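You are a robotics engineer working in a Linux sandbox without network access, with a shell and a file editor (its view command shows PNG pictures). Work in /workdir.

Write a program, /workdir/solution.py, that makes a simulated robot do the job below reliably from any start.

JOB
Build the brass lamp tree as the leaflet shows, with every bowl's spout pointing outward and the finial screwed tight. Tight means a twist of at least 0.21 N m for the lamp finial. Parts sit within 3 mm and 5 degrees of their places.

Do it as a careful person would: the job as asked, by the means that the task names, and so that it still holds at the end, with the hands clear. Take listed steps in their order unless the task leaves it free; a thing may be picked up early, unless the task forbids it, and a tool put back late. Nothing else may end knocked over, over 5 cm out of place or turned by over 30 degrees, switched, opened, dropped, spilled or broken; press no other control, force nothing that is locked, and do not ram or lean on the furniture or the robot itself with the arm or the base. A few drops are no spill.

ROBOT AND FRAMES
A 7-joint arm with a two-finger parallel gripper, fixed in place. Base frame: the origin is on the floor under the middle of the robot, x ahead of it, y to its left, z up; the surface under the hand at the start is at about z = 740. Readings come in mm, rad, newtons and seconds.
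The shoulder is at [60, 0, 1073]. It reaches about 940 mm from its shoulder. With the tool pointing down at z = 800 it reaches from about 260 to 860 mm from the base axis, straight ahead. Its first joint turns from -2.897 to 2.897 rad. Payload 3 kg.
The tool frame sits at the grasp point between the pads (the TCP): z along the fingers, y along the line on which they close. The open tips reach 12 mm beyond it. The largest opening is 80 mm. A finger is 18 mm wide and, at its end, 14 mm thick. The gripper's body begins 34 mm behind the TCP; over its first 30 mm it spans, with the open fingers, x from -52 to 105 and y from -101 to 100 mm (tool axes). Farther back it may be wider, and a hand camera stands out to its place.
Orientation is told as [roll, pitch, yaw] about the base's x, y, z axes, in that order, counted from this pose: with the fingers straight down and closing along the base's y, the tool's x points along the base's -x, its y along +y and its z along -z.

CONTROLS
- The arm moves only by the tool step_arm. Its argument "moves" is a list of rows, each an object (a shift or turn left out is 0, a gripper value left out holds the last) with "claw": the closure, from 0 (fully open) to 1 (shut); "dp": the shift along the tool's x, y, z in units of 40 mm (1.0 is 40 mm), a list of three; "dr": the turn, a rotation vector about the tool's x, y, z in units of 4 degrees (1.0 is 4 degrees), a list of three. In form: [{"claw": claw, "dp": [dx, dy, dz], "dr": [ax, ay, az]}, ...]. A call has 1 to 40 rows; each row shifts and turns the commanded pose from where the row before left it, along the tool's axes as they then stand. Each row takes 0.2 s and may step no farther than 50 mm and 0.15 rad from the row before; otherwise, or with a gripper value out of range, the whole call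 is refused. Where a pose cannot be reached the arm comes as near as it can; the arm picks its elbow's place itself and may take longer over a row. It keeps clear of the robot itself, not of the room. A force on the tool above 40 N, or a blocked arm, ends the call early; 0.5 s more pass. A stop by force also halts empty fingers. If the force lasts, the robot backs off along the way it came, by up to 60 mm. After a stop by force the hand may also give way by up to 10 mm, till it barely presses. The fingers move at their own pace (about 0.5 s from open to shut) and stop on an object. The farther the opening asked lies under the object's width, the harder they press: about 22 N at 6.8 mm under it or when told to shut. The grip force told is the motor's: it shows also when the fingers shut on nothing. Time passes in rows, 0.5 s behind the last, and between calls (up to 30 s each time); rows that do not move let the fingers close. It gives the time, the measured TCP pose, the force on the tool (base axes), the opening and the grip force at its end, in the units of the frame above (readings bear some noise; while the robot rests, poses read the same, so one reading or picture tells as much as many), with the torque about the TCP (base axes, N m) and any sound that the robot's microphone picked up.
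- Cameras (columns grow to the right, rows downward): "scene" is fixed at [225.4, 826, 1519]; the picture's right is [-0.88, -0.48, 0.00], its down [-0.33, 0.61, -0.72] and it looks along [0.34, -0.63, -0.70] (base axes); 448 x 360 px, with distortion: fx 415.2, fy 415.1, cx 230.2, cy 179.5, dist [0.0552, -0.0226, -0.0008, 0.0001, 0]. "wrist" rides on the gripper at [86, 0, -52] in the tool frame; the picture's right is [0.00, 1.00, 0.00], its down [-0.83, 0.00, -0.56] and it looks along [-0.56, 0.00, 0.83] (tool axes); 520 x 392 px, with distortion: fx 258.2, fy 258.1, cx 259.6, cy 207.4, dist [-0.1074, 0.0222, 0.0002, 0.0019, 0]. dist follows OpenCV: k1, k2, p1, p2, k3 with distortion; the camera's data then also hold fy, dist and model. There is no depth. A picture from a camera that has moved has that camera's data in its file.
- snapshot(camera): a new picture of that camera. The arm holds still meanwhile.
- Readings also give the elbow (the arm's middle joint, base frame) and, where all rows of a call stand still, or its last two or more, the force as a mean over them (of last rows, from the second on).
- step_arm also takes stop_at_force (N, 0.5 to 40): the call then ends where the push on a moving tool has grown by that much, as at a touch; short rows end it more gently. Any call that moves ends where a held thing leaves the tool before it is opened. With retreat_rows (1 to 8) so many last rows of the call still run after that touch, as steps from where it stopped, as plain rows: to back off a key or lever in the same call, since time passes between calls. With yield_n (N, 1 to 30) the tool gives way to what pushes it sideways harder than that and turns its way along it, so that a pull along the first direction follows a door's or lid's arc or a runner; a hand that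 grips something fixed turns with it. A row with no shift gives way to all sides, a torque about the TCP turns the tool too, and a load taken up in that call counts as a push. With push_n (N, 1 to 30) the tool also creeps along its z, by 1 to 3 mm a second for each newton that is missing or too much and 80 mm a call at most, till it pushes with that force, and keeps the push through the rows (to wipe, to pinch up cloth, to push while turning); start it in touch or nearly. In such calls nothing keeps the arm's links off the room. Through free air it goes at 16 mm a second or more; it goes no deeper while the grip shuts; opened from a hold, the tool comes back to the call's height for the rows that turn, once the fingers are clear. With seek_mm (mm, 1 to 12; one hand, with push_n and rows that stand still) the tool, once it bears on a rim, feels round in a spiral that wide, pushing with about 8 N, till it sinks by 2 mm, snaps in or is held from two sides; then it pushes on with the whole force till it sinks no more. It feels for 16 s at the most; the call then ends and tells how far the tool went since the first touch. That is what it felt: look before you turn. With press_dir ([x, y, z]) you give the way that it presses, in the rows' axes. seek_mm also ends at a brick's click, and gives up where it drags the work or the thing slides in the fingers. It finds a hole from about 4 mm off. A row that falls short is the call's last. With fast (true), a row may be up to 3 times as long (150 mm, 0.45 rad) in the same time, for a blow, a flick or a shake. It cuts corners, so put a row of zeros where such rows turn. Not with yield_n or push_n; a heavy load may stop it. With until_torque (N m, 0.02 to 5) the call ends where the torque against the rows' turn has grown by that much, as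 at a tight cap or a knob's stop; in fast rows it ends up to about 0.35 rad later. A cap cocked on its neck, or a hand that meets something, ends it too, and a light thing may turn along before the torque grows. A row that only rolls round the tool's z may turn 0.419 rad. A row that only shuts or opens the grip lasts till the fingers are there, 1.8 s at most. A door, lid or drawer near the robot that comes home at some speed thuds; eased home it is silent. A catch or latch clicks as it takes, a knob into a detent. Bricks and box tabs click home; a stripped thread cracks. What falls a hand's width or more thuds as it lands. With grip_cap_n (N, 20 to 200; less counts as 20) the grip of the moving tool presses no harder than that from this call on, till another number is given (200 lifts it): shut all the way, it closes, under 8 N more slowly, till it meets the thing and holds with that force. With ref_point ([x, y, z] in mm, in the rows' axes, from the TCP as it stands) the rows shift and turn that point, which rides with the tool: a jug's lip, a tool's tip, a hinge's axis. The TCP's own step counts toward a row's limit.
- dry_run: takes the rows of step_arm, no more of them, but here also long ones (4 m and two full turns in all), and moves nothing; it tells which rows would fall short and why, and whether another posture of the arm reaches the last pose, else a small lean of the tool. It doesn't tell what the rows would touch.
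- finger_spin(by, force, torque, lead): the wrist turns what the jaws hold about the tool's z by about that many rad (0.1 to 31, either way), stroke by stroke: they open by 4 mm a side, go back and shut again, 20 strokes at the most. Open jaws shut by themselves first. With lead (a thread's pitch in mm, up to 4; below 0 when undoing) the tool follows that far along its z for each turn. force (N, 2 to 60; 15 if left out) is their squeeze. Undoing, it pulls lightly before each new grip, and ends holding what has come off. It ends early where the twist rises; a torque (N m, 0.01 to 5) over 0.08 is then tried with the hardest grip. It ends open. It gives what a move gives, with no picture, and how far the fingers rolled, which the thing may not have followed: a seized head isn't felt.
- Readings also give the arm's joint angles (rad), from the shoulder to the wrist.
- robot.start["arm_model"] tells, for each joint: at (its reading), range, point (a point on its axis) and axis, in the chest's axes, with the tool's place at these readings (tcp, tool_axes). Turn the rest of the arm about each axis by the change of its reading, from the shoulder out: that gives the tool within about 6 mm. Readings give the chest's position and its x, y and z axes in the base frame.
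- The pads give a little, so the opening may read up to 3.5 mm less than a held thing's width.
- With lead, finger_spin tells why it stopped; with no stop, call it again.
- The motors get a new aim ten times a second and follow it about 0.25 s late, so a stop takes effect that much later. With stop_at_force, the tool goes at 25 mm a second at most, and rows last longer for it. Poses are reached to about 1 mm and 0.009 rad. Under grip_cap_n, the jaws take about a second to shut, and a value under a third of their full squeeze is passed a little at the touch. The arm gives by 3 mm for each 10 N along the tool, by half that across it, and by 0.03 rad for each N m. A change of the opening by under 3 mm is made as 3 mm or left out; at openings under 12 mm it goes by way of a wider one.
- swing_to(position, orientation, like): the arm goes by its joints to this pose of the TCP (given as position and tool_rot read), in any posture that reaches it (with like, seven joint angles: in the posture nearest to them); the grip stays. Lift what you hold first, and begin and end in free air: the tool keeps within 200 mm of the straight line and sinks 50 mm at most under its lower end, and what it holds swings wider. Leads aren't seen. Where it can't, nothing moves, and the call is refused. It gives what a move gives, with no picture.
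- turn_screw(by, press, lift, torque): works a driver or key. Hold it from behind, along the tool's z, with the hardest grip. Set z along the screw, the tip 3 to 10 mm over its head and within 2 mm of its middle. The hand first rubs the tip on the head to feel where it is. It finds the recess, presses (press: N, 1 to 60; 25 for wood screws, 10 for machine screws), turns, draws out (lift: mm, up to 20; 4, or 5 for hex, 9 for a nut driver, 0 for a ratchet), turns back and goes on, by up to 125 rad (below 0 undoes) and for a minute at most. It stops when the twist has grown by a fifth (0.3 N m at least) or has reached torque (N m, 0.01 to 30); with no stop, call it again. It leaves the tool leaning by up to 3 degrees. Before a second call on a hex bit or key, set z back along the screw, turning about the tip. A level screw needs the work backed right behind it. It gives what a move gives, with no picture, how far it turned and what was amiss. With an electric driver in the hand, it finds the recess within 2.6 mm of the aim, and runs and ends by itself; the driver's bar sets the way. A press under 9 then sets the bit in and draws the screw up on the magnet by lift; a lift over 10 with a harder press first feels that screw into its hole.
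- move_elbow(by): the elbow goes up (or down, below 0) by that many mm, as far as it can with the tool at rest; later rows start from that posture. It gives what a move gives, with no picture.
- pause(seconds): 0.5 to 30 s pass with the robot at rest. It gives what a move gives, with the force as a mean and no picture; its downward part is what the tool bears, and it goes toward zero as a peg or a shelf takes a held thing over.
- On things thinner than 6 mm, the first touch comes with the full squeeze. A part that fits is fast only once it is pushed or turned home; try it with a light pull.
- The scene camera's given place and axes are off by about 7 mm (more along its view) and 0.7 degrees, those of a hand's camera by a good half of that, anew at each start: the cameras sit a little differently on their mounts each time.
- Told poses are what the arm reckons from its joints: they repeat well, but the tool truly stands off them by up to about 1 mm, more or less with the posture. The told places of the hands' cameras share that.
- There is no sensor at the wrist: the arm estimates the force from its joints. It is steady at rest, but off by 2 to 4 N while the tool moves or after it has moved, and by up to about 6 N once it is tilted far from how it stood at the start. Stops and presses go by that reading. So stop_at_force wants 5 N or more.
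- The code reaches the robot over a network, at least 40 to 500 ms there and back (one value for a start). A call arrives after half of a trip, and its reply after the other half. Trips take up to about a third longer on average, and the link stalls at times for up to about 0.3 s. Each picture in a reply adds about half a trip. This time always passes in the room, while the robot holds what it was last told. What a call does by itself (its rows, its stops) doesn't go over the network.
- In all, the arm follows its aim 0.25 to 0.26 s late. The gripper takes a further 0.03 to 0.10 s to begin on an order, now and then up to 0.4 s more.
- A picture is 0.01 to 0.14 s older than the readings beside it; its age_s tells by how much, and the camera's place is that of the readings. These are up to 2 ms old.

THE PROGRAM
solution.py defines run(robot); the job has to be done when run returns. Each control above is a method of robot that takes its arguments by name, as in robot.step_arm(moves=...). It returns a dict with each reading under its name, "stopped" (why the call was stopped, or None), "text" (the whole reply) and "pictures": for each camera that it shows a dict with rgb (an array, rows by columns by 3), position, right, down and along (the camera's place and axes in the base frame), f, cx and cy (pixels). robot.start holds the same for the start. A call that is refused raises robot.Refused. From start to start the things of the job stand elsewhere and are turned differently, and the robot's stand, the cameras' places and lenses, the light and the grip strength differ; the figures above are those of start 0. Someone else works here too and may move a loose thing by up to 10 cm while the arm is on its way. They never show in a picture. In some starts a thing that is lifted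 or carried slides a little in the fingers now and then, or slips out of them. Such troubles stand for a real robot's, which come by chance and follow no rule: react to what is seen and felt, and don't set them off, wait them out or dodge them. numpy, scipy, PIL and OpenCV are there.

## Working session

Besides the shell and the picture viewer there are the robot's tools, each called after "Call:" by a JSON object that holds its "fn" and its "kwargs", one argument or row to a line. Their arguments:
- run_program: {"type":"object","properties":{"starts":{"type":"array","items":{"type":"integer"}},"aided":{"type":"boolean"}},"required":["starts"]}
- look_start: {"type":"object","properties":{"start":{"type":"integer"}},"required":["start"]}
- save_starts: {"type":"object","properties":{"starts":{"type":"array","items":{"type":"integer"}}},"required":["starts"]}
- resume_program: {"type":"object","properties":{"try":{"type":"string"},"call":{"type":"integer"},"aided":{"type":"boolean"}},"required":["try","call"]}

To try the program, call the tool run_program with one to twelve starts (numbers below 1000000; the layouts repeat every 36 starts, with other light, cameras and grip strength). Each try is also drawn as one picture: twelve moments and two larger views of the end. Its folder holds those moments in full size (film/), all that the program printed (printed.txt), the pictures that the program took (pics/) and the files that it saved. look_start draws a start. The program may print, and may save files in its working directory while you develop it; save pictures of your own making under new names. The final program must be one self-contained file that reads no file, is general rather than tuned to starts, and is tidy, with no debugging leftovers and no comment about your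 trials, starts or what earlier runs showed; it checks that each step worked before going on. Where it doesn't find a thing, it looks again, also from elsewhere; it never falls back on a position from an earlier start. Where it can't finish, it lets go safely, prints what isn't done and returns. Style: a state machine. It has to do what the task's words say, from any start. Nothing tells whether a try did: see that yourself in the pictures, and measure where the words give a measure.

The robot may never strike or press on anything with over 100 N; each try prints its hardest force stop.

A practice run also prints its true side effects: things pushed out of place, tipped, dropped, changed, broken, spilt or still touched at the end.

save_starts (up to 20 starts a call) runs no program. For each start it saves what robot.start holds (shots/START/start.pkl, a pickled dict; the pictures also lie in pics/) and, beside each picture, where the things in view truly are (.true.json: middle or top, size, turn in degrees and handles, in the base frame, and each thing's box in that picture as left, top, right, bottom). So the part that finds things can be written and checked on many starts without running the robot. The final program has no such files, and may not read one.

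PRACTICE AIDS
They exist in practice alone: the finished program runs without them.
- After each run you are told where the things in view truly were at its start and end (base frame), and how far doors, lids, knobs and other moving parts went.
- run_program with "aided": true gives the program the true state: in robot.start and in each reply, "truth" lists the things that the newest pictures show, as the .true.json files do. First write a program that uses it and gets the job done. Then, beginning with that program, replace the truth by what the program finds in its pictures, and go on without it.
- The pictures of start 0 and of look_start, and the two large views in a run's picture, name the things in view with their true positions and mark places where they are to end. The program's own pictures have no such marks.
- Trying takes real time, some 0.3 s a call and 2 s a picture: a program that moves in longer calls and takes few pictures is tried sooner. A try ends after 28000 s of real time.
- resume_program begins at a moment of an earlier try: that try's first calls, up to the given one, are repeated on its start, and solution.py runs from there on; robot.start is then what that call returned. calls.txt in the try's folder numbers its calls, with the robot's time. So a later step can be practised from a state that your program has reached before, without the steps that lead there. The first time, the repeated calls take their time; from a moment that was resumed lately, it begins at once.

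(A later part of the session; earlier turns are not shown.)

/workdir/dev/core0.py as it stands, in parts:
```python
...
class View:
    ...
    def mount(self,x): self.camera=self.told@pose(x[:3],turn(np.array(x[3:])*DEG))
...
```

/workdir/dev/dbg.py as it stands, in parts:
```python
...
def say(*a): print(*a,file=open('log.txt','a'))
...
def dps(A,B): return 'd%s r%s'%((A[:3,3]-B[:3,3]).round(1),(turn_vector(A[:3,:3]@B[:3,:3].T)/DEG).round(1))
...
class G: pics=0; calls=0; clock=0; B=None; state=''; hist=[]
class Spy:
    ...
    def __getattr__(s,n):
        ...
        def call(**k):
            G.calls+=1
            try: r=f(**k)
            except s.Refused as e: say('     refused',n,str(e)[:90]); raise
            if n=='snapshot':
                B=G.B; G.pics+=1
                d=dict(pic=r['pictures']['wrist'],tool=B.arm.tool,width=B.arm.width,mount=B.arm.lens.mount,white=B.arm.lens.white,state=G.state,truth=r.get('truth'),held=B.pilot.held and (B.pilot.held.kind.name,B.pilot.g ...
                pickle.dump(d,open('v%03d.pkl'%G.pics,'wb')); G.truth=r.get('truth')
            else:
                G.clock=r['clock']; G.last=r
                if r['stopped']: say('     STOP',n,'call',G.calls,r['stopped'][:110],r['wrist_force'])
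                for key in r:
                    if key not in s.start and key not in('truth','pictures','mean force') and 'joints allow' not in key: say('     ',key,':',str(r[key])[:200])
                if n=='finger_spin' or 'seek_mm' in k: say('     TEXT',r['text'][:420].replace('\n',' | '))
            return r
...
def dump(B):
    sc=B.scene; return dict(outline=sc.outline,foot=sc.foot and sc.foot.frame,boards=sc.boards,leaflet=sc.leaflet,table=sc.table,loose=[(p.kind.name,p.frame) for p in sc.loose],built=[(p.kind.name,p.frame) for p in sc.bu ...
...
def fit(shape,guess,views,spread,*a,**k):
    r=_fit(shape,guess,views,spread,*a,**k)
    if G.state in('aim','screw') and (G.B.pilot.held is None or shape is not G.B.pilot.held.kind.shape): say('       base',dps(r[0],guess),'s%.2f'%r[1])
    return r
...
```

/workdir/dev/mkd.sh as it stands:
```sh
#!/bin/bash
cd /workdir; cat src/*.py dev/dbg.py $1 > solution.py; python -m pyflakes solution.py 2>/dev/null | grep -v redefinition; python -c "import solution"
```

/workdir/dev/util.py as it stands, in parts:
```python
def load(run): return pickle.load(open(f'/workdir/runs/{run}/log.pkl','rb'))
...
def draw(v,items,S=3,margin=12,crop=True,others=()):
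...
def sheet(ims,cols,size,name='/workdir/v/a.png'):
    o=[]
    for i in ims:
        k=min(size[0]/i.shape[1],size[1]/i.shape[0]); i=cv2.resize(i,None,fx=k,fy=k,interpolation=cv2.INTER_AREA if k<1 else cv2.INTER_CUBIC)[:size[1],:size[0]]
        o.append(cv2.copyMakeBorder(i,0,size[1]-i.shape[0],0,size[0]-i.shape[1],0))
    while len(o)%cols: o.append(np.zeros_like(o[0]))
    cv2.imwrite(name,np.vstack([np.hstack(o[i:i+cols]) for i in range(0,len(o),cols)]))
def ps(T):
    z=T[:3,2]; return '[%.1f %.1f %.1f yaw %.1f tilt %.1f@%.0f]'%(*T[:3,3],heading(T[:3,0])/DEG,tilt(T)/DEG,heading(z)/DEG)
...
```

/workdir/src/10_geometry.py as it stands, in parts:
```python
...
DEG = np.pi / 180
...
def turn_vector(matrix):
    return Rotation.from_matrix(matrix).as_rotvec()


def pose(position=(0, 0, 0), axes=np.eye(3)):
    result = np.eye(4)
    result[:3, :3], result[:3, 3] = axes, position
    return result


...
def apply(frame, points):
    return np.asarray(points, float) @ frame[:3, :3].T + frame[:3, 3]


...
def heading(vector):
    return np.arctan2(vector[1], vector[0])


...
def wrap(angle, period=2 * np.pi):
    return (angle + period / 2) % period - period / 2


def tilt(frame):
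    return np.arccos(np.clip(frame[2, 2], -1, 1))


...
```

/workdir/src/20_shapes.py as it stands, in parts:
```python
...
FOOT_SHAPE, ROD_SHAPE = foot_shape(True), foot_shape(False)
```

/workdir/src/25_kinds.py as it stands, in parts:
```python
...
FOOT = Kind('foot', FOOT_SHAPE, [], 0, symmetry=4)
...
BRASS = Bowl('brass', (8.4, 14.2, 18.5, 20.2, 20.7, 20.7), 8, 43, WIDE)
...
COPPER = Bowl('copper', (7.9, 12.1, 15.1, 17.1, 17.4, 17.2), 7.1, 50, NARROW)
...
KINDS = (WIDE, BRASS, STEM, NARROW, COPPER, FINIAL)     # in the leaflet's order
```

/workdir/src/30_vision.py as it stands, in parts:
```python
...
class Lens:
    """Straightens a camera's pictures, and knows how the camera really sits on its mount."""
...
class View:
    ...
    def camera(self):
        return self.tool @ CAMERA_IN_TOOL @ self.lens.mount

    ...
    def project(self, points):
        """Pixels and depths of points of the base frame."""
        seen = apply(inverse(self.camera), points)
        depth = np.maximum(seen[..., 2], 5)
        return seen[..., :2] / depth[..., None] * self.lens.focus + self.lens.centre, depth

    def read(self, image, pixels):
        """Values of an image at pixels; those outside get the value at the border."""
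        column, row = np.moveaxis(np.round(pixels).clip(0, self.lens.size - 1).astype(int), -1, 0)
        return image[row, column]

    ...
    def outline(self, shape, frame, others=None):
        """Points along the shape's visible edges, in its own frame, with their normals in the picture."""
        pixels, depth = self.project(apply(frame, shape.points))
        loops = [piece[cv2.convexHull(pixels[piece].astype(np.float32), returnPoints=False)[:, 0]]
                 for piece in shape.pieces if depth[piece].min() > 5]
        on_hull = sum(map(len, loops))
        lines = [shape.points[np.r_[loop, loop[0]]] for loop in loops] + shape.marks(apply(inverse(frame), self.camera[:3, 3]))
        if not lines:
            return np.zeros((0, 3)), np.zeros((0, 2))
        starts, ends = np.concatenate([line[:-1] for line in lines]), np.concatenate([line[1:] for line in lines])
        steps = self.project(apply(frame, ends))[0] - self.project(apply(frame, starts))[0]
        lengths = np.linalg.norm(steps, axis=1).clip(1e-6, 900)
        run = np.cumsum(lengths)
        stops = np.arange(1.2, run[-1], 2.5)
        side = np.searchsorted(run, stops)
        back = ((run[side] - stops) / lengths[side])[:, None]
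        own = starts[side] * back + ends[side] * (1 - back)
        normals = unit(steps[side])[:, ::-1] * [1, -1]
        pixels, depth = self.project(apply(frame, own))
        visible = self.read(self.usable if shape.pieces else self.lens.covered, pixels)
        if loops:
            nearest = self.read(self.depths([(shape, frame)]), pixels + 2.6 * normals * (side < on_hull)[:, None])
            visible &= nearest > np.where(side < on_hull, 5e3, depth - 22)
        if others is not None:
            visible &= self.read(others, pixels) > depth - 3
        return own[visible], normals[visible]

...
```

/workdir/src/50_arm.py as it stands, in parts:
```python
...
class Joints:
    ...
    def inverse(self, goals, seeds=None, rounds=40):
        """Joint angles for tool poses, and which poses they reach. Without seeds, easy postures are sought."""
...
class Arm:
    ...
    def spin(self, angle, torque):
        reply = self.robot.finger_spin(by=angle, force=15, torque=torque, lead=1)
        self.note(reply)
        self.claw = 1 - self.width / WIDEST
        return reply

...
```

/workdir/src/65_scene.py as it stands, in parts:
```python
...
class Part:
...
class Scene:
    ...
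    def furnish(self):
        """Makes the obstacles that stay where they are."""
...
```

```bash
cd /workdir && cat dev/lib.py && cat >> dev/util.py <<'E'
_L={}
def vload(run,n):
    d=pickle.load(open(f'/workdir/runs/{run}/v%03d.pkl'%n,'rb'))
    if run not in _L: _L[run]=Lens(d['pic'])
    lens=copy.copy(_L[run]); lens.mount,lens.white=d['mount'],d['white']
    v=View(lens,d['pic'],d['tool'],d['width']); v.d=d; return v
KN={k.name:k for k in KINDS}
TN={'wide cross':'wide lamp cross','narrow cross':'narrow lamp cross','stem':'lamp stem','finial':'lamp finial','brass bowl':'brass lamp bowl','copper bowl':'copper lamp bowl'}
def scene_of(d):
    s=Scene(); s.outline,s.boards,s.leaflet,s.table=d['outline'],d['boards'],d['leaflet'],d['table']
    s.foot=Part(FOOT,d['foot']) if d['foot'] is not None else None
    s.loose=[Part(KN[n],f) for n,f in d['loose']]; s.built=[Part(KN[n],f) for n,f in d['built']]; s.furnish(); return s
def centre(kind,T):
    p=kind.shape.points; return apply(T,(p.min(0)+p.max(0))/2)
def true_of(truth,kind,T):
    c=centre(kind,T); ts=[t for t in truth or [] if t['name']==TN[kind.name]]
    if not ts: return None
    t=min(ts,key=lambda t:np.linalg.norm(np.array(t['centre'])-c))
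    return t if np.linalg.norm(np.array(t['centre'])-c)<25 else None
def terr(truth,kind,T):
    t=true_of(truth,kind,T)
    if t is None: return None
    per=90 if isinstance(kind,Cross) else 360
    return centre(kind,T)-t['centre'], wrap(heading(T[:3,0])/DEG-(t['yaw']-90),per) if kind.symmetry else 0, tilt(T)/DEG, t.get('tilt',0)
def pics_of(run):
    import glob; return sorted(int(f[-7:-4]) for f in glob.glob(f'/workdir/runs/{run}/v[0-9][0-9][0-9].pkl'))
E
cat > dev/h1.py <<'E'
from lib import *
run=sys.argv[1]; ims=[]
for n in map(int,sys.argv[2:]):
    v=vload(run,n); d=v.d; sc=scene_of(d['scene']); items=[]
    if d['held']: k=KN[d['held'][0]]; T=v.tool@d['held'][1]; items.append((k.shape,T)); print(n,ps(T),terr(d['truth'],k,T))
    items+=[p.drawn for p in [sc.foot]+sc.built if p]
    ims.append(draw(v,items,S=2,crop=False))
sheet(ims,min(2,len(ims)),(900,675))
E
cd dev; python h1.py 015_start0 50 54
```

```text
import glob,pickle,json,sys,time,os
for _f in sorted(glob.glob('/workdir/src/*.py')): exec(compile(open(_f).read(),_f,'exec'))
np.set_printoptions(suppress=True,linewidth=200)
exec(open('/workdir/dev/util.py').read())
50 [731.4 121.2 968.8 yaw 1.8 tilt 0.1@-92] (array([-0.56353539, -1.8000428 ,  4.77603235]), np.float64(-0.24465061166608848), np.float64(0.052478916542382854), 4)
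54 [730.1 121.1 969.2 yaw 1.9 tilt 0.4@-160] (array([-0.97322876, -1.88793014,  4.20270702]), np.float64(0.9125137598875313), np.float64(0.4254069173857648), 4)
```

View /workdir/v/a.png

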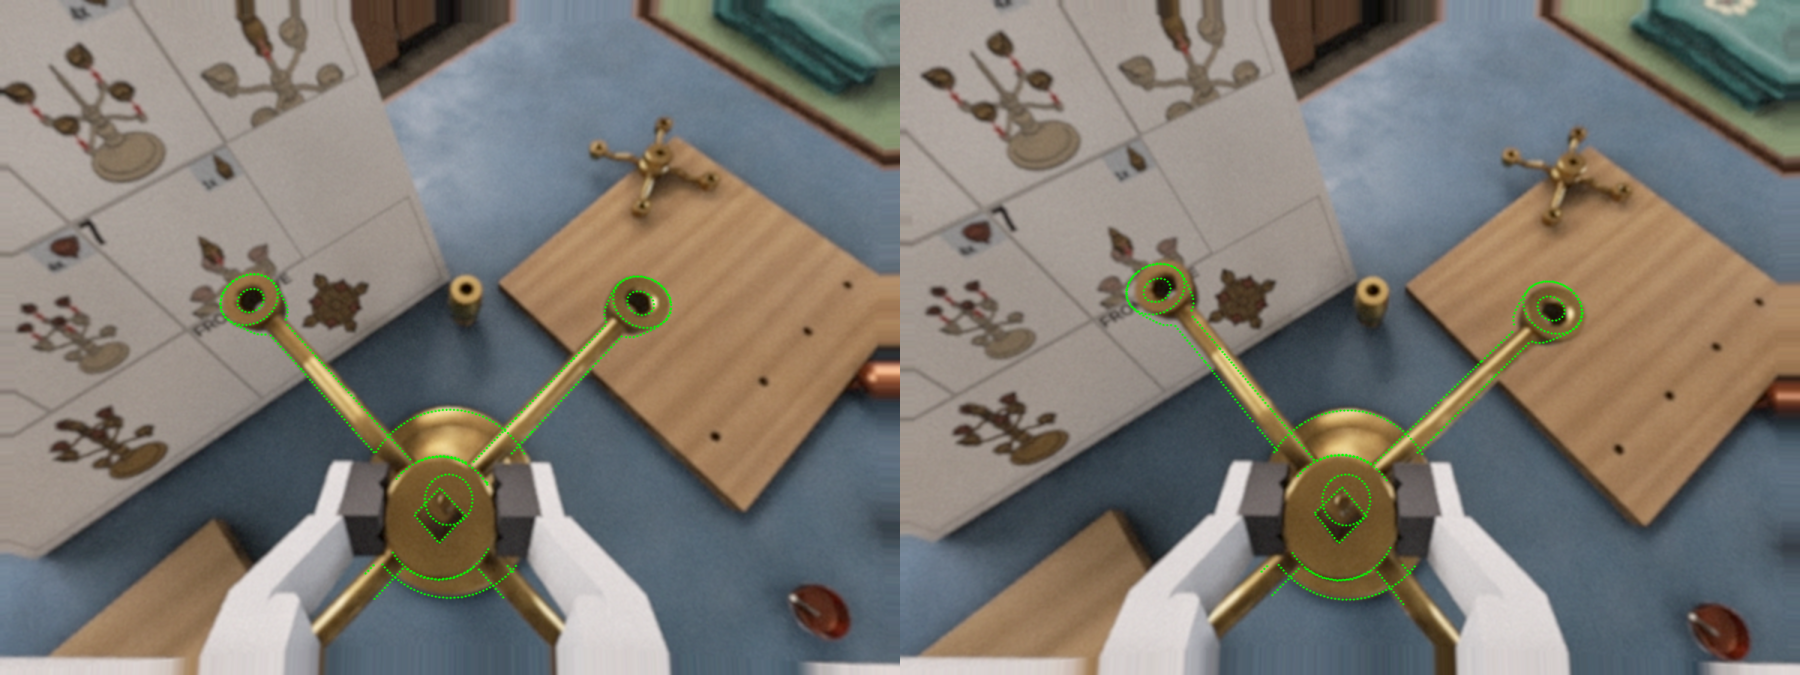

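```bash
cd /workdir && python - <<'E'
s=open('dev/dbg.py').read()
s=s.replace("""if r['stopped']: say('     STOP',n,'call',G.calls,r['stopped'][:110],r['wrist_force'])""","""if r['stopped']: say('     STOP',n,'c%d'%G.calls,r['stopped'].replace('the force on the tool changed by as much as was asked','touch').split(';')[0][:90],r['wrist_force'])""")
s=s.replace("and 'joints allow' not in key","and 'joints allow' not in key and not key.startswith('stopped')")
open('dev/dbg.py','w').write(s)
E
for s in 3 4; do echo == $s; W=130 dev/lg 015 $s | grep -v "^ *stopped in" | grep -n "!!\|STOP\|TEXT\|heard\|recover\|survey\|screw\|sight_foot\|went\|rolled\|strokes" | sed 's/the force on the tool changed by as much as was asked.*/touch/' | cut -c1-150; done; grep TEXT runs/015_start4/log.txt | tail -2
```

```text
== 3
2: 34 c8 survey v4-10 cpu7 
3: 53 c28 sight_foot v11-13 cpu1 [561.6 -7.5 739.6 y18.0 t0.0@0]
17: 240 c124 survey v40-46 cpu1 
48: 379 c220 carry !! Trouble('there is no place for the brass bowl')
49: 384 c220 recover v cpu0 
50: 384 c221 carry !! Trouble('there is no place for the brass bowl')
51: 388 c221 recover v cpu0 
52: 388 c222 carry !! Trouble('there is no place for the brass bowl')
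53: STOP step_arm call 223 stopped in row 31: touch
54: 401 c222 recover v cpu0 
55: 432 c225 survey v59-65 cpu1 
94: STOP step_arm call 336 stopped in row 3: touch
99: STOP step_arm call 344 stopped in row 3: touch
100: STOP step_arm call 345 stopped in row 5: it sank and bears again, or is held from two sides; the commanded pose is now the me
101: the tool went since the first touch : [-2.3, 3.2, -9.5]
121: STOP step_arm call 385 stopped in row 3: touch
126: STOP step_arm call 393 stopped in row 3: touch
127: STOP step_arm call 394 stopped in row 5: it sank and bears again, or is held from two sides; the commanded pose is now the me
128: the tool went since the first touch : [1.1, -2.1, -9.6]
151: STOP step_arm call 440 stopped in row 3: touch
156: STOP step_arm call 448 stopped in row 3: touch
157: STOP step_arm call 449 stopped in row 5: it sank and bears again, or is held from two sides; the commanded pose is now the me
158: the tool went since the first touch : [-2.8, -1.8, -9.6]
225:1086 c603 survey v129-135 cpu1 
227:1137 c625 survey v136-146 cpu2 
229:1192 c659 survey v147-157 cpu2 
254: STOP step_arm call 742 stopped in row 2: touch
259: STOP step_arm call 747 stopped in row 3: touch
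260: the tool went since the first touch : [0.4, -3.0, -0.1]
261: STOP step_arm call 749 stopped in row 4: touch
266: STOP step_arm call 754 stopped in row 3: touch
267: the tool went since the first touch : [0.3, -2.8, -0.1]
268: STOP step_arm call 756 stopped in row 4: touch
273: STOP step_arm call 761 stopped in row 2: touch
274: the tool went since the first touch : [2.6, -0.8, -0.4]
275: STOP step_arm call 763 stopped in row 4: touch
280: STOP step_arm call 768 stopped in row 3: touch
281: the tool went since the first touch : [0.5, -3.1, -0.1]
282: STOP step_arm call 770 stopped in row 4: touch
287: STOP step_arm call 775 stopped in row 3: touch
288: the tool went since the first touch : [0.3, -3.2, -0.2]
289: STOP step_arm call 777 stopped in row 4: touch
294: STOP step_arm call 782 stopped in row 3: touch
295:1410 c780 lower !! GiveUp('putting in the copper bowl')
296: STOP step_arm call 783 stopped in row 2: touch
297: heard : thud
== 4
2: 31 c8 survey v4-10 cpu7 
3: 48 c28 sight_foot v11-13 cpu1 [694.2 56.6 739.7 y76.8 t0.0@0]
43: 288 c175 carry !! Trouble('there is no place for the brass bowl')
44: 292 c175 recover v cpu0 
45: 292 c176 carry !! Trouble('there is no place for the brass bowl')
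46: 296 c176 recover v cpu0 
47: 296 c177 carry !! Trouble('there is no place for the brass bowl')
48: STOP step_arm call 178 stopped in row 29: touch
49: 308 c177 recover v cpu0 
50: 336 c180 survey v50-56 cpu1 
65: STOP step_arm call 237 stopped in row 7: touch
71: STOP step_arm call 245 stopped in row 7: touch
72: STOP step_arm call 246 stopped in row 5: it sank and bears again, or is held from two sides; the commanded pose is now the me
73: the tool went since the first touch : [-0.3, -0.3, -0.6]
74: STOP step_arm call 247 stopped in row 3: touch
116: STOP step_arm call 336 stopped in row 3: touch
236: STOP step_arm call 566 stopped in row 4: touch
241: STOP step_arm call 574 stopped in row 4: touch
242: STOP step_arm call 575 stopped in row 5: it sank and bears again, or is held from two sides; the commanded pose is now the me
243: the tool went since the first touch : [-2.1, 0.6, -8.4]
296: STOP step_arm call 672 stopped in row 4: touch
302: STOP step_arm call 680 stopped in row 5: touch
311: fingers rolled : 18.326
312: strokes : 7
313:1216 c683 screw v142-142 cpu1 
325:1345 c743 survey v156-162 cpu1 
327:1394 c765 survey v163-173 cpu2 
330:1465 c810 survey v177-187 cpu2 
334:1537 c856 survey v191-201 cpu2 
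339:1636 c912 survey v208-218 cpu2 
343:1708 c958 survey v222-232 cpu2 
347:1776 c1003 survey v236-246 cpu2 
351:1795 c1049 survey !! GiveUp('finding all parts')
     TEXT clock: 957.4 | position: [729.9, 7.6, 927.2] | tool_rot: [0.026, -0.194, -0.964] | wrist_force: [2.7, -2.4, 4.6] | mean force: [0.54, -2.11, 8.88] | ft_torque: [0.32, 0.36, 0.04] | grip_width: 33.8 | gripper_force: 33.8 | joint angles: [0.108, 0.471, -0.08, 1.834, -0.171, 0.716, 1.124] | elbow: [276.0, 17.0, 1317.1] | joints allow a turn about the tool's z of: [1.571, -5.236] | the tool went since the first touch: [-2.1, 0.6, -8.4] | chest 
     TEXT clock: 1213.4 | position: [693.2, 56.0, 956.5] | tool_rot: [0.015, 0.0, -1.758] | wrist_force: [1.8, -0.8, 3.2] | mean force: [1.8, -0.84, 3.14] | ft_torque: [0.08, 0.16, 0.09] | grip_width: 44.5 | gripper_force: 0.0 | joint angles: [0.319, 0.387, -0.251, 1.866, 0.117, 0.888, 1.772] | elbow: [250.3, 41.1, 1334.9] | chest position: [0.0, 0.1, 1072.8] | chest axes: [[1.0, 0.0, 0.0], [0.0, 1.0, 0.0], [0.0, 0.0, 1.0]] | fingers rolled: 18.326 | s
```

```bash
cd /workdir && sed -n '/^FOOT_SHAPE\|^ROD_SHAPE\|^SHOULDER/,+6p' src/20_shapes.py | head -30; sed -n '/^class Shape/,/^class BowlShape/p' src/20_shapes.py | head -60; cat > dev/h2.py <<'E'
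from lib import *
ims=[]
for run,yaw in (('015_start0',177),('015_start4',172)):
  F=vload(run,14).d['scene']['foot']; mount=vload(run,14).d['mount']
  for n in 11,12,13:
    v=vload(run,n); v.lens.mount=mount; T=pose(F[:3,3])@spin(yaw*DEG)
    u=v.project(apply(T,[[0,0,90],[0,0,204]]))[0]; c=u.mean(0).astype(int)
    S=5; im=draw(v,[],S=S,crop=False); im2=draw(v,[(ROD_SHAPE,T)],S=S,crop=False)
    a=np.s_[(c[1]-90)*S:(c[1]+80)*S,(c[0]-15)*S:(c[0]+15)*S]; ims.append(np.hstack([im[a],im2[a]]))
    print(run,n,'face angle',wrap(heading(v.camera[:3,3]-F[:3,3])/DEG-yaw,90).round(1))
sheet(ims,6,(300,850))
E
cd dev; python h2.py
```

```text
SHOULDER, ROD_TOP = 90.0, 204.0     # heights on the foot
RING_TOP, PEG = 12.0, 10.0          # height of a cross's rings, length of a bowl's peg


def circle(radius, z, count=32):
    angles = np.arange(count + 1) * 2 * np.pi / count
    radius *= 1 + (np.pi / count) ** 2 / 3
FOOT_SHAPE, ROD_SHAPE = foot_shape(True), foot_shape(False)


class Shape:
    def __init__(self, pieces, creases=()):
        """Creases are pairs of a polyline and the way it faces (None: seen from all sides)."""
        self.points, self.creases = np.vstack(pieces or [line for line, _ in creases]), creases
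        ends = np.cumsum([0] + [len(piece) for piece in pieces])
        self.pieces = [np.arange(a, b) for a, b in zip(ends, ends[1:])]
        self.middle = (self.points.min(0) + self.points.max(0)) / 2
        self.radius = np.linalg.norm(self.points - self.middle, axis=1).max()

    def marks(self, eye):
        """The lines that show within the outline, seen from a point of the shape's frame."""
        return [line for line, facing in self.creases if facing is None or unit(eye - line.mean(0)) @ facing > 0.15]

    @functools.cache
    def skin(self, spacing=4.0):
        """Points spread over the surface."""
        spread = []
        for piece in self.pieces:
            points = self.points[piece]
            for a, b, c in points[ConvexHull(points).simplices]:
                count = int(np.linalg.norm([b - a, c - a, c - b], axis=1).max() / (0.75 * spacing)) + 1
                u, v = np.mgrid[:count + 1, :count + 1].reshape(2, -1, 1) / count
                spread.append((a + u * (b - a) + v * (c - a))[(u + v)[:, 0] <= 1])
        spread = np.vstack(spread)
        spread = spread[np.argsort(-np.linalg.norm(spread - self.middle, axis=1))]
        return spread[np.unique(np.round(spread / spacing), axis=0, return_index=True)[1]]


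def foot_shape(with_base):
    corners = [(np.array([corner + 95 * EZ, corner + 180 * EZ]), unit(corner)) for corner in square(3.95, 0)[:4]]
    rod = [np.vstack([square(4, 85), square(4, 182.5), square(2.3, 188.5)]),
           lathe((2.8, 186), (2.8, ROD_TOP - 1), (2, ROD_TOP), count=12)]
    base = [lathe((73.1, 7.3), (73.1, 8.3), (55, 16), (19, 48), count=48), lathe((10, 52), (19, 74), (11, 84)),
            lathe((15, 87.5), (15, SHOULDER))]
    return Shape(base + rod, corners + [(circle(15, SHOULDER), EZ)]) if with_base else Shape(rod, corners)


def cross_shape(span, height, bends, hole_turn):
    pieces = [lathe((13.1, 0), (13.1, height), count=24), lathe((13, 10), (14.3, 12), (13, 14), count=24)]
    creases = [(circle(13, height), EZ), (apply(spin(hole_turn), square(4.15, height)), EZ)]
    path = [(12, 5), (bends[0], 8.8), (bends[1], 3.9), (span - 7, 5.8)]
    for quarter in range(4):
        arm = spin(quarter * np.pi / 2)
        ring = arm @ pose((span, 0, 0))
        pieces += [apply(arm, tube(a, b, 3.05)) for a, b in zip(path, path[1:])]
        pieces += [apply(ring, lathe((7.6, 0.7), (9, 10), (9, RING_TOP), count=20))]
        creases += [(apply(ring, circle(9, RING_TOP, 20)), EZ), (apply(ring, circle(4.2, RING_TOP - 1, 16)), EZ)]
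    return Shape(pieces, creases)


class BowlShape(Shape):
015_start0 11 face angle -17.0
015_start0 12 face angle 13.5
015_start0 13 face angle 41.2
015_start4 11 face angle -39.4
015_start4 12 face angle 19.7
015_start4 13 face angle -10.4
```

View /workdir/v/a.png

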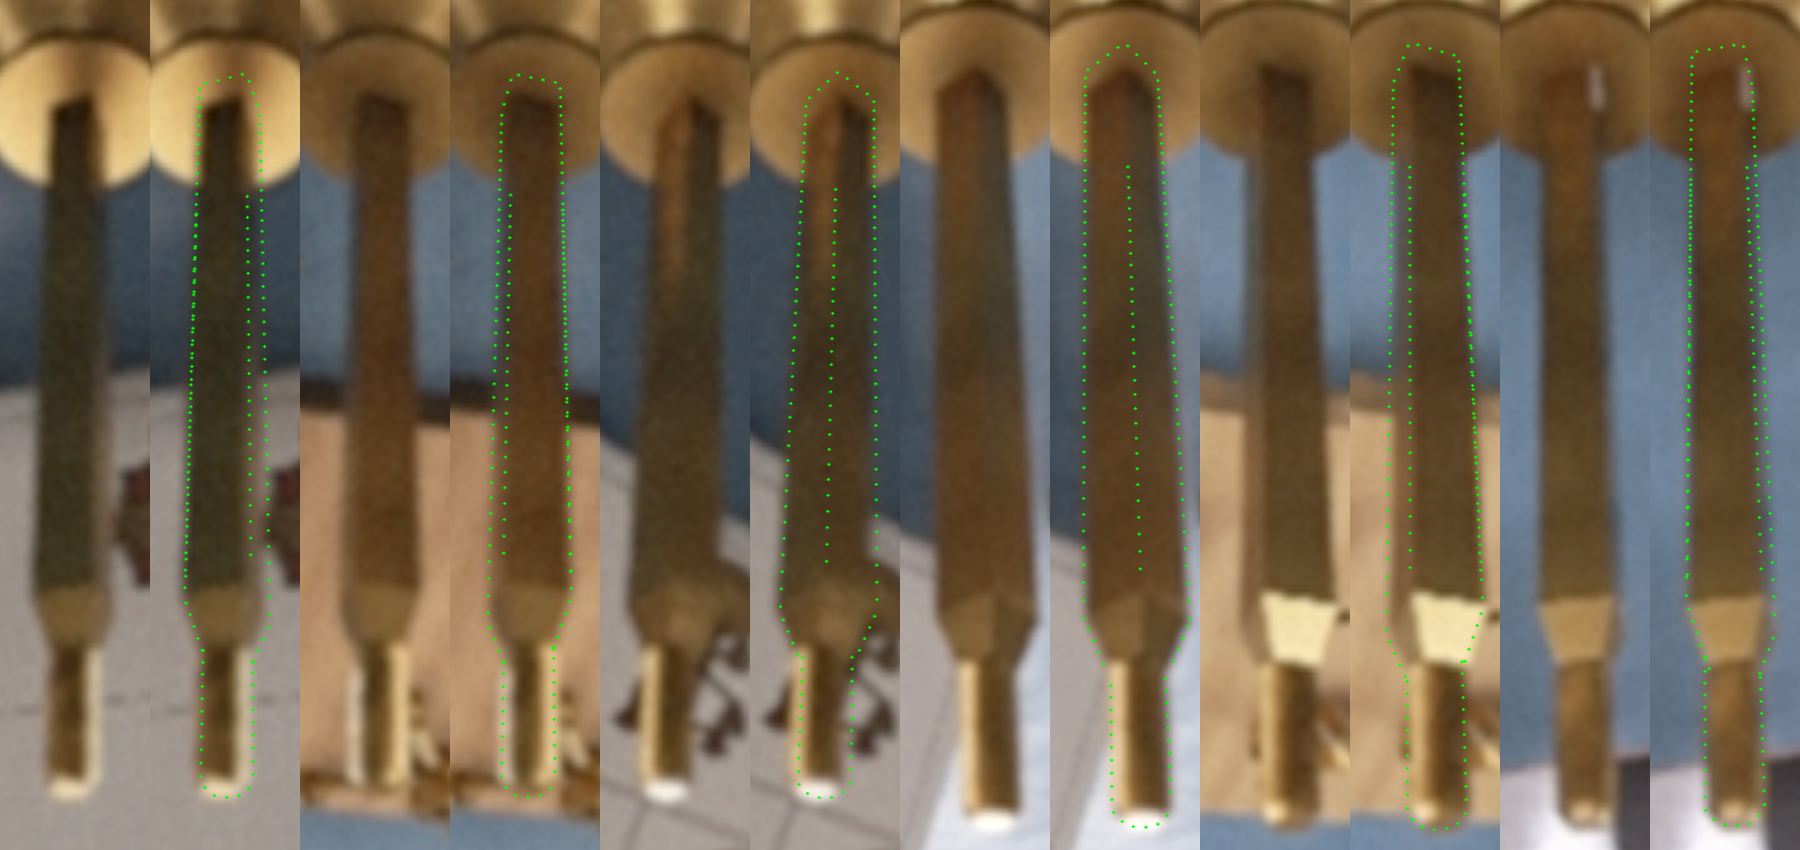

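```bash
cd /workdir/dev && cat > h3.py <<'E'
from lib import *
np.set_printoptions(precision=1)
for run in sys.argv[1:]:
  last=None
  for n in pics_of(run):
    d=pickle.load(open(f'/workdir/runs/{run}/v%03d.pkl'%n,'rb'))
    if d['held'] and d['state'] in('pick','turn_bowl'): last=d['held'][1]
    if d['held'] and d['state'] in('pick','turn_bowl'):
        v=vload(run,n); k=KN[d['held'][0]]; R=v.tool[:3,:3]
        def e(T):
            r=terr(d['truth'],k,T); return 'none' if r is None else '%s y%.1f t%.0f/%d'%(R.T@r[0],r[1],r[2],r[3])
        T=v.tool@last; T2,s=fit(k.shape,T,[v],(3,1,3,5,10,5),(8,6,4,3,2,1.5),axes=R)
        print(run[-2:],n,k.name[:6],'L%d'%(np.arccos(-R[2,2])/DEG),'prior',e(T),'| fit',e(T2),'s%.2f'%s)
E
OMP_NUM_THREADS=1 python h3.py 015_start0 015_start3 015_start4
```

```text
t0 42 finial L3 prior [ 0.9 -1.3  0. ] y0.0 t89/90 | fit [-0.4 -0.9  0.8] y0.0 t88/90 s0.68
t0 49 wide c L49 prior [0.9 1.  0.9] y-0.3 t0/0 | fit [ 4.3  1.3 -1.6] y-0.2 t4/0 s0.58
t0 57 brass  L0 prior [ 0.  -2.1 -1.7] y-1.3 t0/1 | fit [-1.6 -1.9  0.5] y-1.1 t0/1 s0.54
t0 62 brass  L0 prior [ 0.5 -1.2  0. ] y-0.6 t0/1 | fit [-0.8 -1.4  0.2] y-1.3 t1/1 s0.66
t0 68 brass  L0 prior [ 0.9 -1.4 -0.8] y-1.0 t3/1 | fit [ 0.1 -1.1 -1. ] y-1.7 t2/1 s0.53
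t0 73 brass  L0 prior [ 0.2 -0.2 -1.3] y-0.0 t1/1 | fit [-0.3 -0.9 -0.6] y-0.9 t0/1 s0.51
t0 80 brass  L0 prior [-0.9  1.6 -0.5] y-0.7 t0/1 | fit [-0.7  0.8 -0.8] y0.7 t1/1 s0.45
t0 83 brass  L0 prior [-0.6  1.4 -1.7] y-0.6 t0/1 | fit [-0.8  0.7 -1.2] y-0.4 t1/1 s0.50
t0 86 brass  L10 prior [-1.8 -0.1 -0.8] y-1.1 t0/0 | fit [-0.7  0.7 -1.6] y-1.7 t1/0 s0.55
t0 94 stem L9 prior [ 0.6 -0.1  0.5] y0.0 t0/0 | fit [ 0.2 -0.6  0.5] y0.0 t0/0 s0.67
t0 98 narrow L11 prior [ 0.9 -0.9  0.2] y-0.6 t0/1 | fit [ 0.6 -1.5 -0.2] y-0.5 t1/1 s0.63
t0 102 copper L4 prior [-4.8 -2.1 -4.6] y-10.0 t50/80 | fit [-3.8 -1.8 -4.6] y-2.6 t54/80 s0.11
t0 117 copper L10 prior [ 0.3 -0.6 -0.5] y-23.5 t50/50 | fit [ 1.3 -0.5 -1.9] y-23.6 t50/50 s0.55
t0 124 copper L37 prior [-0.1  0.9 -0. ] y20.9 t49/48 | fit [ 0.1  0.6 -0.6] y20.7 t49/48 s0.61
t0 128 copper L0 prior [ 0.1 -0.6  0. ] y-2.3 t4/1 | fit [-0.1 -0.4 -0.1] y-0.2 t2/1 s0.62
t0 132 copper L0 prior [-0.1  0.1  0.7] y0.9 t0/1 | fit [ 0.1  0.5 -0.2] y0.2 t1/1 s0.38
t0 135 copper L0 prior [-0.5 -1.5 -0. ] y-1.2 t3/0 | fit [-0.4 -1.3 -0.7] y-1.5 t1/0 s0.61
t0 139 copper L0 prior [ 0.6  0.5 -0.9] y-0.7 t0/1 | fit [-0.2 -0.2 -0.3] y-0.8 t2/1 s0.55
t3 50 finial L4 prior [-0.2 -0.7  0.9] y0.0 t90/90 | fit [ 0.2 -0.4  0.2] y0.0 t90/90 s0.78
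t3 54 wide c L50 prior [-0.1  0.1 -0.3] y0.3 t0/0 | fit [ 0.1  0.1 -0.2] y0.3 t0/0 s0.62
t3 58 brass  L5 prior [0.9 0.8 2.1] y-28.7 t42/59 | fit [ 0.1 -1.4  1.4] y-28.5 t43/59 s0.43
t3 69 brass  L18 prior [-0.  -0.5 -1.1] y-13.1 t42/42 | fit [ 0.2 -0.7 -1.6] y-12.6 t42/42 s0.80
t3 75 brass  L31 prior [-0.9  0.4 -1.7] y6.9 t44/43 | fit [-0.1 -0.1 -1.5] y6.5 t43/43 s0.65
t3 79 brass  L0 prior [-0.7 -0.1 -0.3] y0.1 t2/1 | fit [ 0.  -0.2 -1.9] y0.3 t2/1 s0.65
t3 85 brass  L0 prior [ 0.4  0.3 -2.1] y-0.3 t0/1 | fit [ 1.4  0.3 -3. ] y-0.2 t2/1 s0.53
t3 88 brass  L0 prior [-1.2 -0.1 -0.7] y2.4 t0/1 | fit [ 2.3 -0.4 -3.4] y2.5 t2/1 s0.58
t3 93 brass  L1 prior [ 0.8  0.7 -2.4] y1.6 t3/1 | fit [ 0.1  0.3 -1.8] y0.6 t1/1 s0.53
t3 96 brass  L0 prior [ 0.4  0.5 -1.1] y0.4 t0/1 | fit [ 1.1  0.4 -2. ] y0.4 t1/1 s0.53
t3 104 stem L39 prior [-1.3 -0.  -0.1] y0.0 t0/0 | fit [-0.7 -0.2 -0.4] y0.0 t0/0 s0.78
t3 108 narrow L12 prior [ 0.6  0.1 -0.1] y0.4 t13/13 | fit [ 0.4 -0.1 -0.3] y0.5 t13/13 s0.75
t3 112 copper L36 prior [-0.7 -0.4 -0.6] y19.2 t48/49 | fit [ 0.2 -0.3 -1.2] y18.5 t48/49 s0.63
t3 116 copper L0 prior [-0.8  0.1 -0.3] y6.8 t0/0 | fit [ 0.2  0.2 -1.1] y0.2 t1/0 s0.60
t3 159 copper L0 prior [-0.4  0.1 -0. ] y7.4 t0/0 | fit [ 0.7 -0.2 -0.8] y4.9 t1/0 s0.63
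t3 164 copper L10 prior [-0.4  0.6 -0.8] y-0.4 t0/1 | fit [-0.1 -0.3 -1.6] y-0.4 t1/1 s0.66
t4 39 finial L11 prior [-0.5 -0.1 -0.4] y0.0 t88/90 | fit [-1.5  0.4  0.3] y0.0 t89/90 s0.57
t4 47 brass  L5 prior [ 1.   0.9 -1. ] y9.4 t41/43 | fit [ 2.1  0.3 -2.2] y9.8 t40/43 s0.55
t4 60 wide c L50 prior [ 0.7 -0.7  0.2] y-0.0 t1/0 | fit [ 2.4 -0.4 -1.8] y0.0 t2/0 s0.56
t4 67 brass  L32 prior [-0.3  0.3 -1.2] y9.7 t44/43 | fit [ 0.  -0.1 -1.3] y8.9 t43/43 s0.65
t4 71 brass  L1 prior [-1.2 -0.9 -1.3] y-1.4 t0/1 | fit [ 0.  -0.9 -2.6] y0.8 t2/1 s0.56
t4 75 brass  L0 prior [-0.9  0.2  0.1] y-0.1 t0/0 | fit [ 0.2  0.4 -1.5] y0.6 t3/0 s0.64
t4 81 brass  L0 prior [ 0.5  0.1 -1.6] y-1.7 t0/0 | fit [ 1.3 -0.6 -2.4] y1.0 t2/0 s0.46
t4 84 brass  L0 prior [-0.  -0.6 -1.7] y-1.2 t0/1 | fit [ 0.3 -0.1 -1.7] y-0.9 t1/1 s0.48
t4 87 brass  L0 prior [-0.6 -0.3 -0.8] y0.4 t2/0 | fit [ 0.1 -0.3 -2. ] y1.0 t1/0 s0.49
t4 91 brass  L0 prior [-0.7  0.5 -0.5] y-1.1 t0/0 | fit [-0.8 -0.1 -0.5] y-0.6 t1/0 s0.46
t4 94 brass  L0 prior [-0.8  0.3 -0.8] y-1.3 t0/0 | fit [-1.6  0.2 -0.5] y-1.8 t1/0 s0.38
t4 99 stem L50 prior [ 0.   0.1 -0.1] y0.0 t0/0 | fit [-0.   0.2 -0.4] y0.0 t1/0 s0.64
t4 103 narrow L22 prior [-0.2  0.   0.1] y-0.7 t14/14 | fit [-0.2 -0.1 -0.3] y-0.9 t14/14 s0.60
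t4 107 copper L1 prior [ -1.7   0.1 -10.3] y-12.5 t50/37 | fit [  0.9  -0.4 -11.9] y-10.2 t54/37 s0.12
t4 111 copper L0 prior [ 1.2  0.1 -0.3] y-0.8 t3/0 | fit [ 0.3 -0.  -0.6] y-0.4 t1/0 s0.59
t4 117 copper L10 prior [-1.5  0.5  0.6] y-0.3 t0/1 | fit [-0.1  0.1 -1.4] y-0.8 t1/1 s0.56
t4 122 copper L0 prior [-1.2  0.9  0.2] y0.4 t0/2 | fit [-0.3  0.1 -0.8] y0.4 t2/2 s0.53
t4 126 copper L0 prior [-1.5  0.4 -0.8] y1.4 t0/0 | fit [-0.2  0.2 -2.2] y0.6 t2/0 s0.48
t4 129 copper L0 prior [-0.8 -0.3 -0.8] y0.7 t0/0 | fit [ 0.8 -0.7 -2.3] y-2.9 t2/0 s0.43
t4 138 finial L33 prior [-0.4  0.7 -0.2] y0.0 t89/90 | fit [ 0.   0.4 -0.3] y0.0 t89/90 s0.74
```

```bash
cd /workdir/dev && sed -n '/^class BowlShape/,/^def stem_shape/p' ../src/20_shapes.py && cat > h4.py <<'E'
from lib import *
ims=[]
for a in sys.argv[1:]:
    run,n=a.rsplit(':',1); v=vload(run,int(n)); d=v.d; k=KN[d['held'][0]]; T=v.tool@d['held'][1]
    ims.append(draw(v,[(k.shape,T)],S=4,margin=14))
sheet(ims,3,(600,560))
E
python h4.py 015_start3:88 015_start3:85 015_start4:129 015_start0:73 015_start4:75 015_start0:57
```

```text
class BowlShape(Shape):
    """The origin is the tip of the peg, and the spout points along x."""
    HEIGHTS = np.array([10, 12, 15, 19, 24, 26.8])
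    WICK_RADIUS = 1.35

    def __init__(self, radii, spout):
        self.radii, self.spout, rim = np.array(radii), spout, radii[-1]
        start, knee, tip = (-3.3, 2.7, 16.5), (0.52 * rim, 0, 17.7), (rim + spout - 1.3, 0, 28.2)
        self.wick = [np.linspace(start, knee, 9), np.linspace(knee, tip, 11)[:-1]]
        sectors = [(-12, -6, 0, 6, 12), (12, 20), (20, 30), (30, 45), (-12, -20), (-20, -30), (-30, -45)]
        pieces = [lathe(*zip(radii, self.HEIGHTS)), lathe((2.4, 0), (3.9, 2), (3.9, PEG + 1), count=16),
                  tube(self.wick[1][6, ::2], tip[::2], self.WICK_RADIUS)]
        pieces += [np.vstack([self.meridian(a * DEG) for a in sector] + [[12 * EZ, 26 * EZ]]) for sector in sectors]
        self.lip = np.array([self.meridian(a * DEG)[-1] for a in range(12, 349, 8)])
        super().__init__(pieces, [(circle(rim - 1.15, 27, 28)[4:-4], EZ)])

    def meridian(self, angle):
        bulge = self.spout * np.exp(-(wrap(angle) / (19 * DEG)) ** 2) * ((self.HEIGHTS - PEG) / 17) ** 1.7
        return (self.radii + bulge)[:, None] * level(angle) + self.HEIGHTS[:, None] * EZ

    def marks(self, eye):
        lines = super().marks(eye)
        if lines:
            near = unit(self.lip * [1, 1, 0]) @ unit(eye - 27 * EZ) > 0.3
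            lines += [pair for pair, both in zip(np.stack([self.lip[:-1], self.lip[1:]], 1), near[:-1] & near[1:]) if both]
            for run in self.wick:
                rays = eye - run
                at_rim = run + rays * (27 - run[:, 2:]) / rays[:, 2:]
                room = self.radii[-1] - 2 + self.spout * np.exp(-(heading(at_rim.T) / (19 * DEG)) ** 2)
                aside = unit(np.cross(run[-1] - run[0], rays[0])) * self.WICK_RADIUS
                shown = run[np.linalg.norm(at_rim[:, :2], axis=1) < room]
                lines += [shown + aside, shown - aside] if len(shown) > 1 else []
        return lines


def stem_shape():
```

View /workdir/v/a.png

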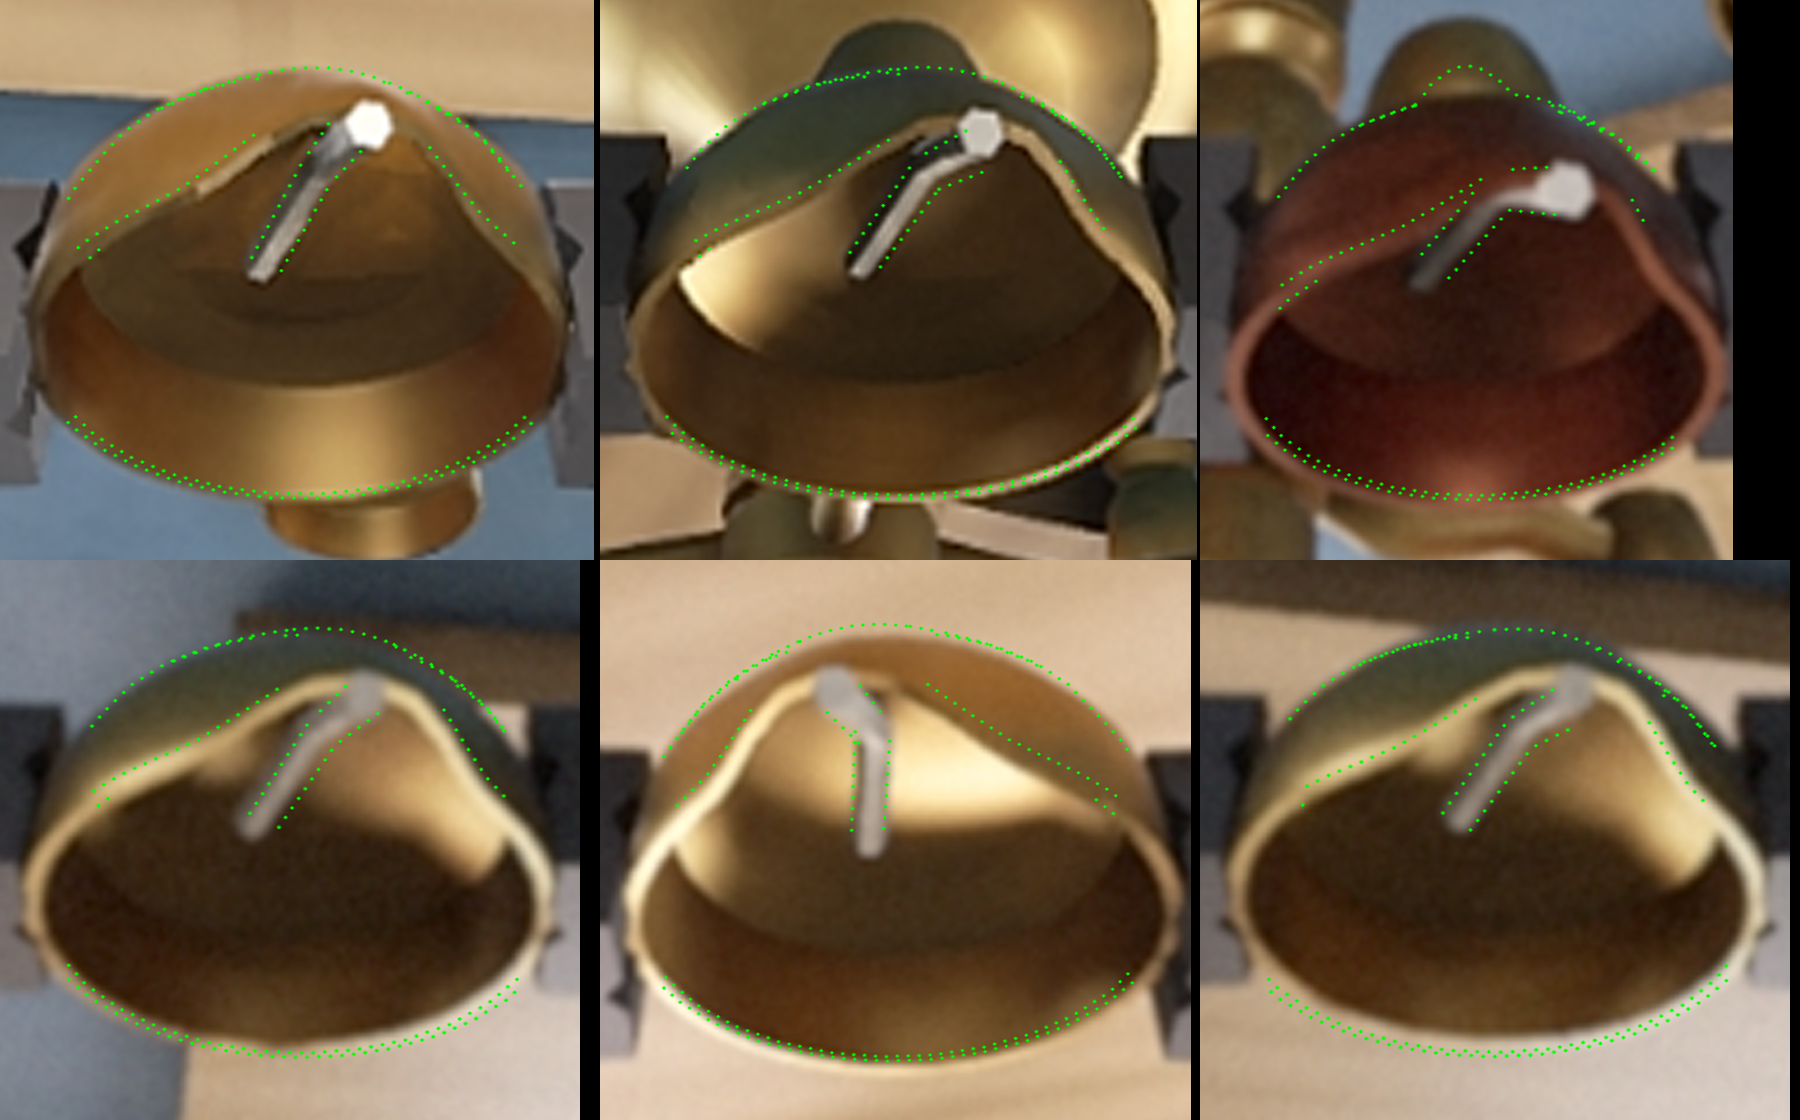

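```bash
cd /workdir && python - <<'E'
s=open('src/30_vision.py').read()
s=s.replace("""        visible = self.read(self.usable if shape.pieces else self.lens.covered, pixels)
""","""        past_fingers = np.abs(apply(inverse(self.tool) @ frame, own)[:, 1]) < (self.width / 2 + 1.5 if shape.pieces else np.inf)
        visible = self.read(self.usable, pixels) | (past_fingers & self.read(self.lens.covered, pixels))
""")
open('src/30_vision.py','w').write(s)
E
cd dev; cat > h5.py <<'E'
from lib import *
np.set_printoptions(precision=2)
cases=[]
for run in sys.argv[1:]:
  prior=None; seen=0
  for n in pics_of(run):
    d=pickle.load(open(f'/workdir/runs/{run}/v%03d.pkl'%n,'rb'))
    if not d['held']: prior=None; continue
    if d['state'] in('pick','turn_bowl'): prior=d['held'][1]; seen=0
    seen+=1
    if prior is None or seen>2: continue
    v=vload(run,n); k=KN[d['held'][0]]; T=v.tool@prior; r=terr(d['truth'],k,T)
    if r is None or abs(r[2]-r[3])>5 or np.linalg.norm(r[0])>4.5: continue
    cases.append((run,n,v,k,T))
pickle.dump([(a,b,T) for a,b,_,_,T in cases],open('held.pkl','wb'))
def ev(name,f):
    rows=[]
    for run,n,v,k,T in cases:
        T2,s=f(v,k,T); r=terr(v.d['truth'],k,T2); rows.append((run,k,v.tool[:3,:3],r,s))
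    off={run:np.mean([r[0]*[1,1,0] for a,_,_,r,_ in rows if a==run],0) for run in sys.argv[1:]}
    for g,sel in (('brass',lambda k:k is BRASS),('copper',lambda k:k is COPPER),('cross',lambda k:isinstance(k,Cross)),('round',lambda k:not k.symmetry)):
        E=np.array([[*(R.T@(r[0]-off[a])),r[1] if r[3]<10 else np.nan,r[2]-r[3],s] for a,k,R,r,s in rows if sel(k)])
        print('%-8s %-6s n%d mean'%(name,g,len(E)),np.nanmean(E,0),'sd',np.nanstd(E,0)[:5],'max',np.nanmax(np.abs(E),0)[:5].round(1))
ev('prior',lambda v,k,T:(T,0))
ev('wide',lambda v,k,T:fit(k.shape,T,[v],(3,1,3,5,10,5),(8,6,4,3,2,1.5),axes=v.tool[:3,:3]))
ev('tight',lambda v,k,T:fit(k.shape,T,[v],(.7,.7,.7,1,1,2),(5,4,3,2,1.5),axes=v.tool[:3,:3]))
E
OMP_NUM_THREADS=1 python h5.py 015_start0 015_start3 015_start4
```

```text
prior    brass  n37 mean [-0.31  0.04 -0.99 -0.32 -0.02  0.  ] sd [0.63 0.48 0.62 1.08 1.05] max [1.4 1.2 2.4 2.4 2.6]
prior    copper n27 mean [-0.36  0.19 -0.3   0.48  0.39  0.  ] sd [0.81 0.45 0.52 3.68 1.31] max [ 1.3  1.2  1.5 10.1  3.4]
prior    cross  n12 mean [ 0.24  0.04 -0.07 -0.24 -0.    0.  ] sd [0.43 0.4  0.39 0.25 0.48] max [0.7 0.8 0.7 0.6 1.1]
prior    round  n14 mean [-0.42 -0.11 -0.1   0.   -0.65  0.  ] sd [0.51 0.52 0.75 0.   1.11] max [1.3 0.9 2.4 0.  3.7]
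wide     brass  n37 mean [-0.2  -0.09 -1.32 -0.02  0.26  0.53] sd [1.02 0.38 0.88 1.21 0.84] max [2.4 1.  3.5 2.7 2.5]
wide     copper n27 mean [ 0.01  0.03 -0.96  0.18  0.38  0.54] sd [0.72 0.42 0.69 1.92 0.73] max [2.3 0.8 2.6 6.3 1.8]
wide     cross  n12 mean [ 0.57  0.04 -0.6  -0.23  0.34  0.58] sd [1.17 0.5  0.72 0.24 1.17] max [3.9 1.  2.8 0.7 3.9]
wide     round  n14 mean [-0.45 -0.07  0.09  0.   -0.49  0.62] sd [0.86 0.29 0.59 0.   0.78] max [1.8 0.6 1.3 0.  1.8]
tight    brass  n37 mean [-0.38 -0.04 -1.13 -0.05  0.06  0.52] sd [0.6  0.36 0.51 0.91 0.67] max [1.7 0.9 2.3 2.4 1.7]
tight    copper n27 mean [-0.28  0.02 -0.76  0.26  0.19  0.52] sd [0.58 0.39 0.43 3.37 0.75] max [1.3 0.7 1.6 9.  1.6]
tight    cross  n12 mean [ 0.29  0.03 -0.42 -0.21  0.06  0.58] sd [0.58 0.42 0.38 0.25 0.45] max [1.2 0.8 1.2 0.7 1. ]
tight    round  n14 mean [-0.45 -0.07  0.03  0.   -0.49  0.61] sd [0.65 0.27 0.46 0.   0.9 ] max [1.6 0.5 0.8 0.  2. ]
```

```bash
cd /workdir/dev && cat > h6.py <<'E'
from lib import *
ims=[]
for a in sys.argv[1:]:
    run,n=a.rsplit(':',1); v=vload(run,int(n)); d=v.d; k=KN[d['held'][0]]; T=v.tool@d['held'][1]
    for name,sp in (('prior',(.01,)*6),('tight',(.7,.7,.7,1,1,2)),('wide',(3,1,3,5,10,5))):
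        T2,s=fit(k.shape,T,[v],sp,(8,6,4,3,2,1.5),axes=v.tool[:3,:3]); print(a,name,dps(T2,T),round(s,2))
        if name!='tight': ims.append(draw(v,[(k.shape,T2)],S=4,margin=10))
    print(v.lens.mount[:3,3].round(1),(turn_vector(v.lens.mount[:3,:3])/DEG).round(2))
sheet(ims,2,(900,760))
E
python h6.py 015_start0:49
```

```text
015_start0:49 prior d[-0. -0.  0.] r[-0.  0. -0.] 0.4
015_start0:49 tight d[-0.4 -0.1  0.7] r[ 0.2  0.3 -0.1] 0.56
015_start0:49 wide d[-0.5 -0.1  1.2] r[ 0.6  0.6 -0. ] 0.55
[ 2.5  1.7 -6.1] [-0.05 -0.11 -0.24]
```

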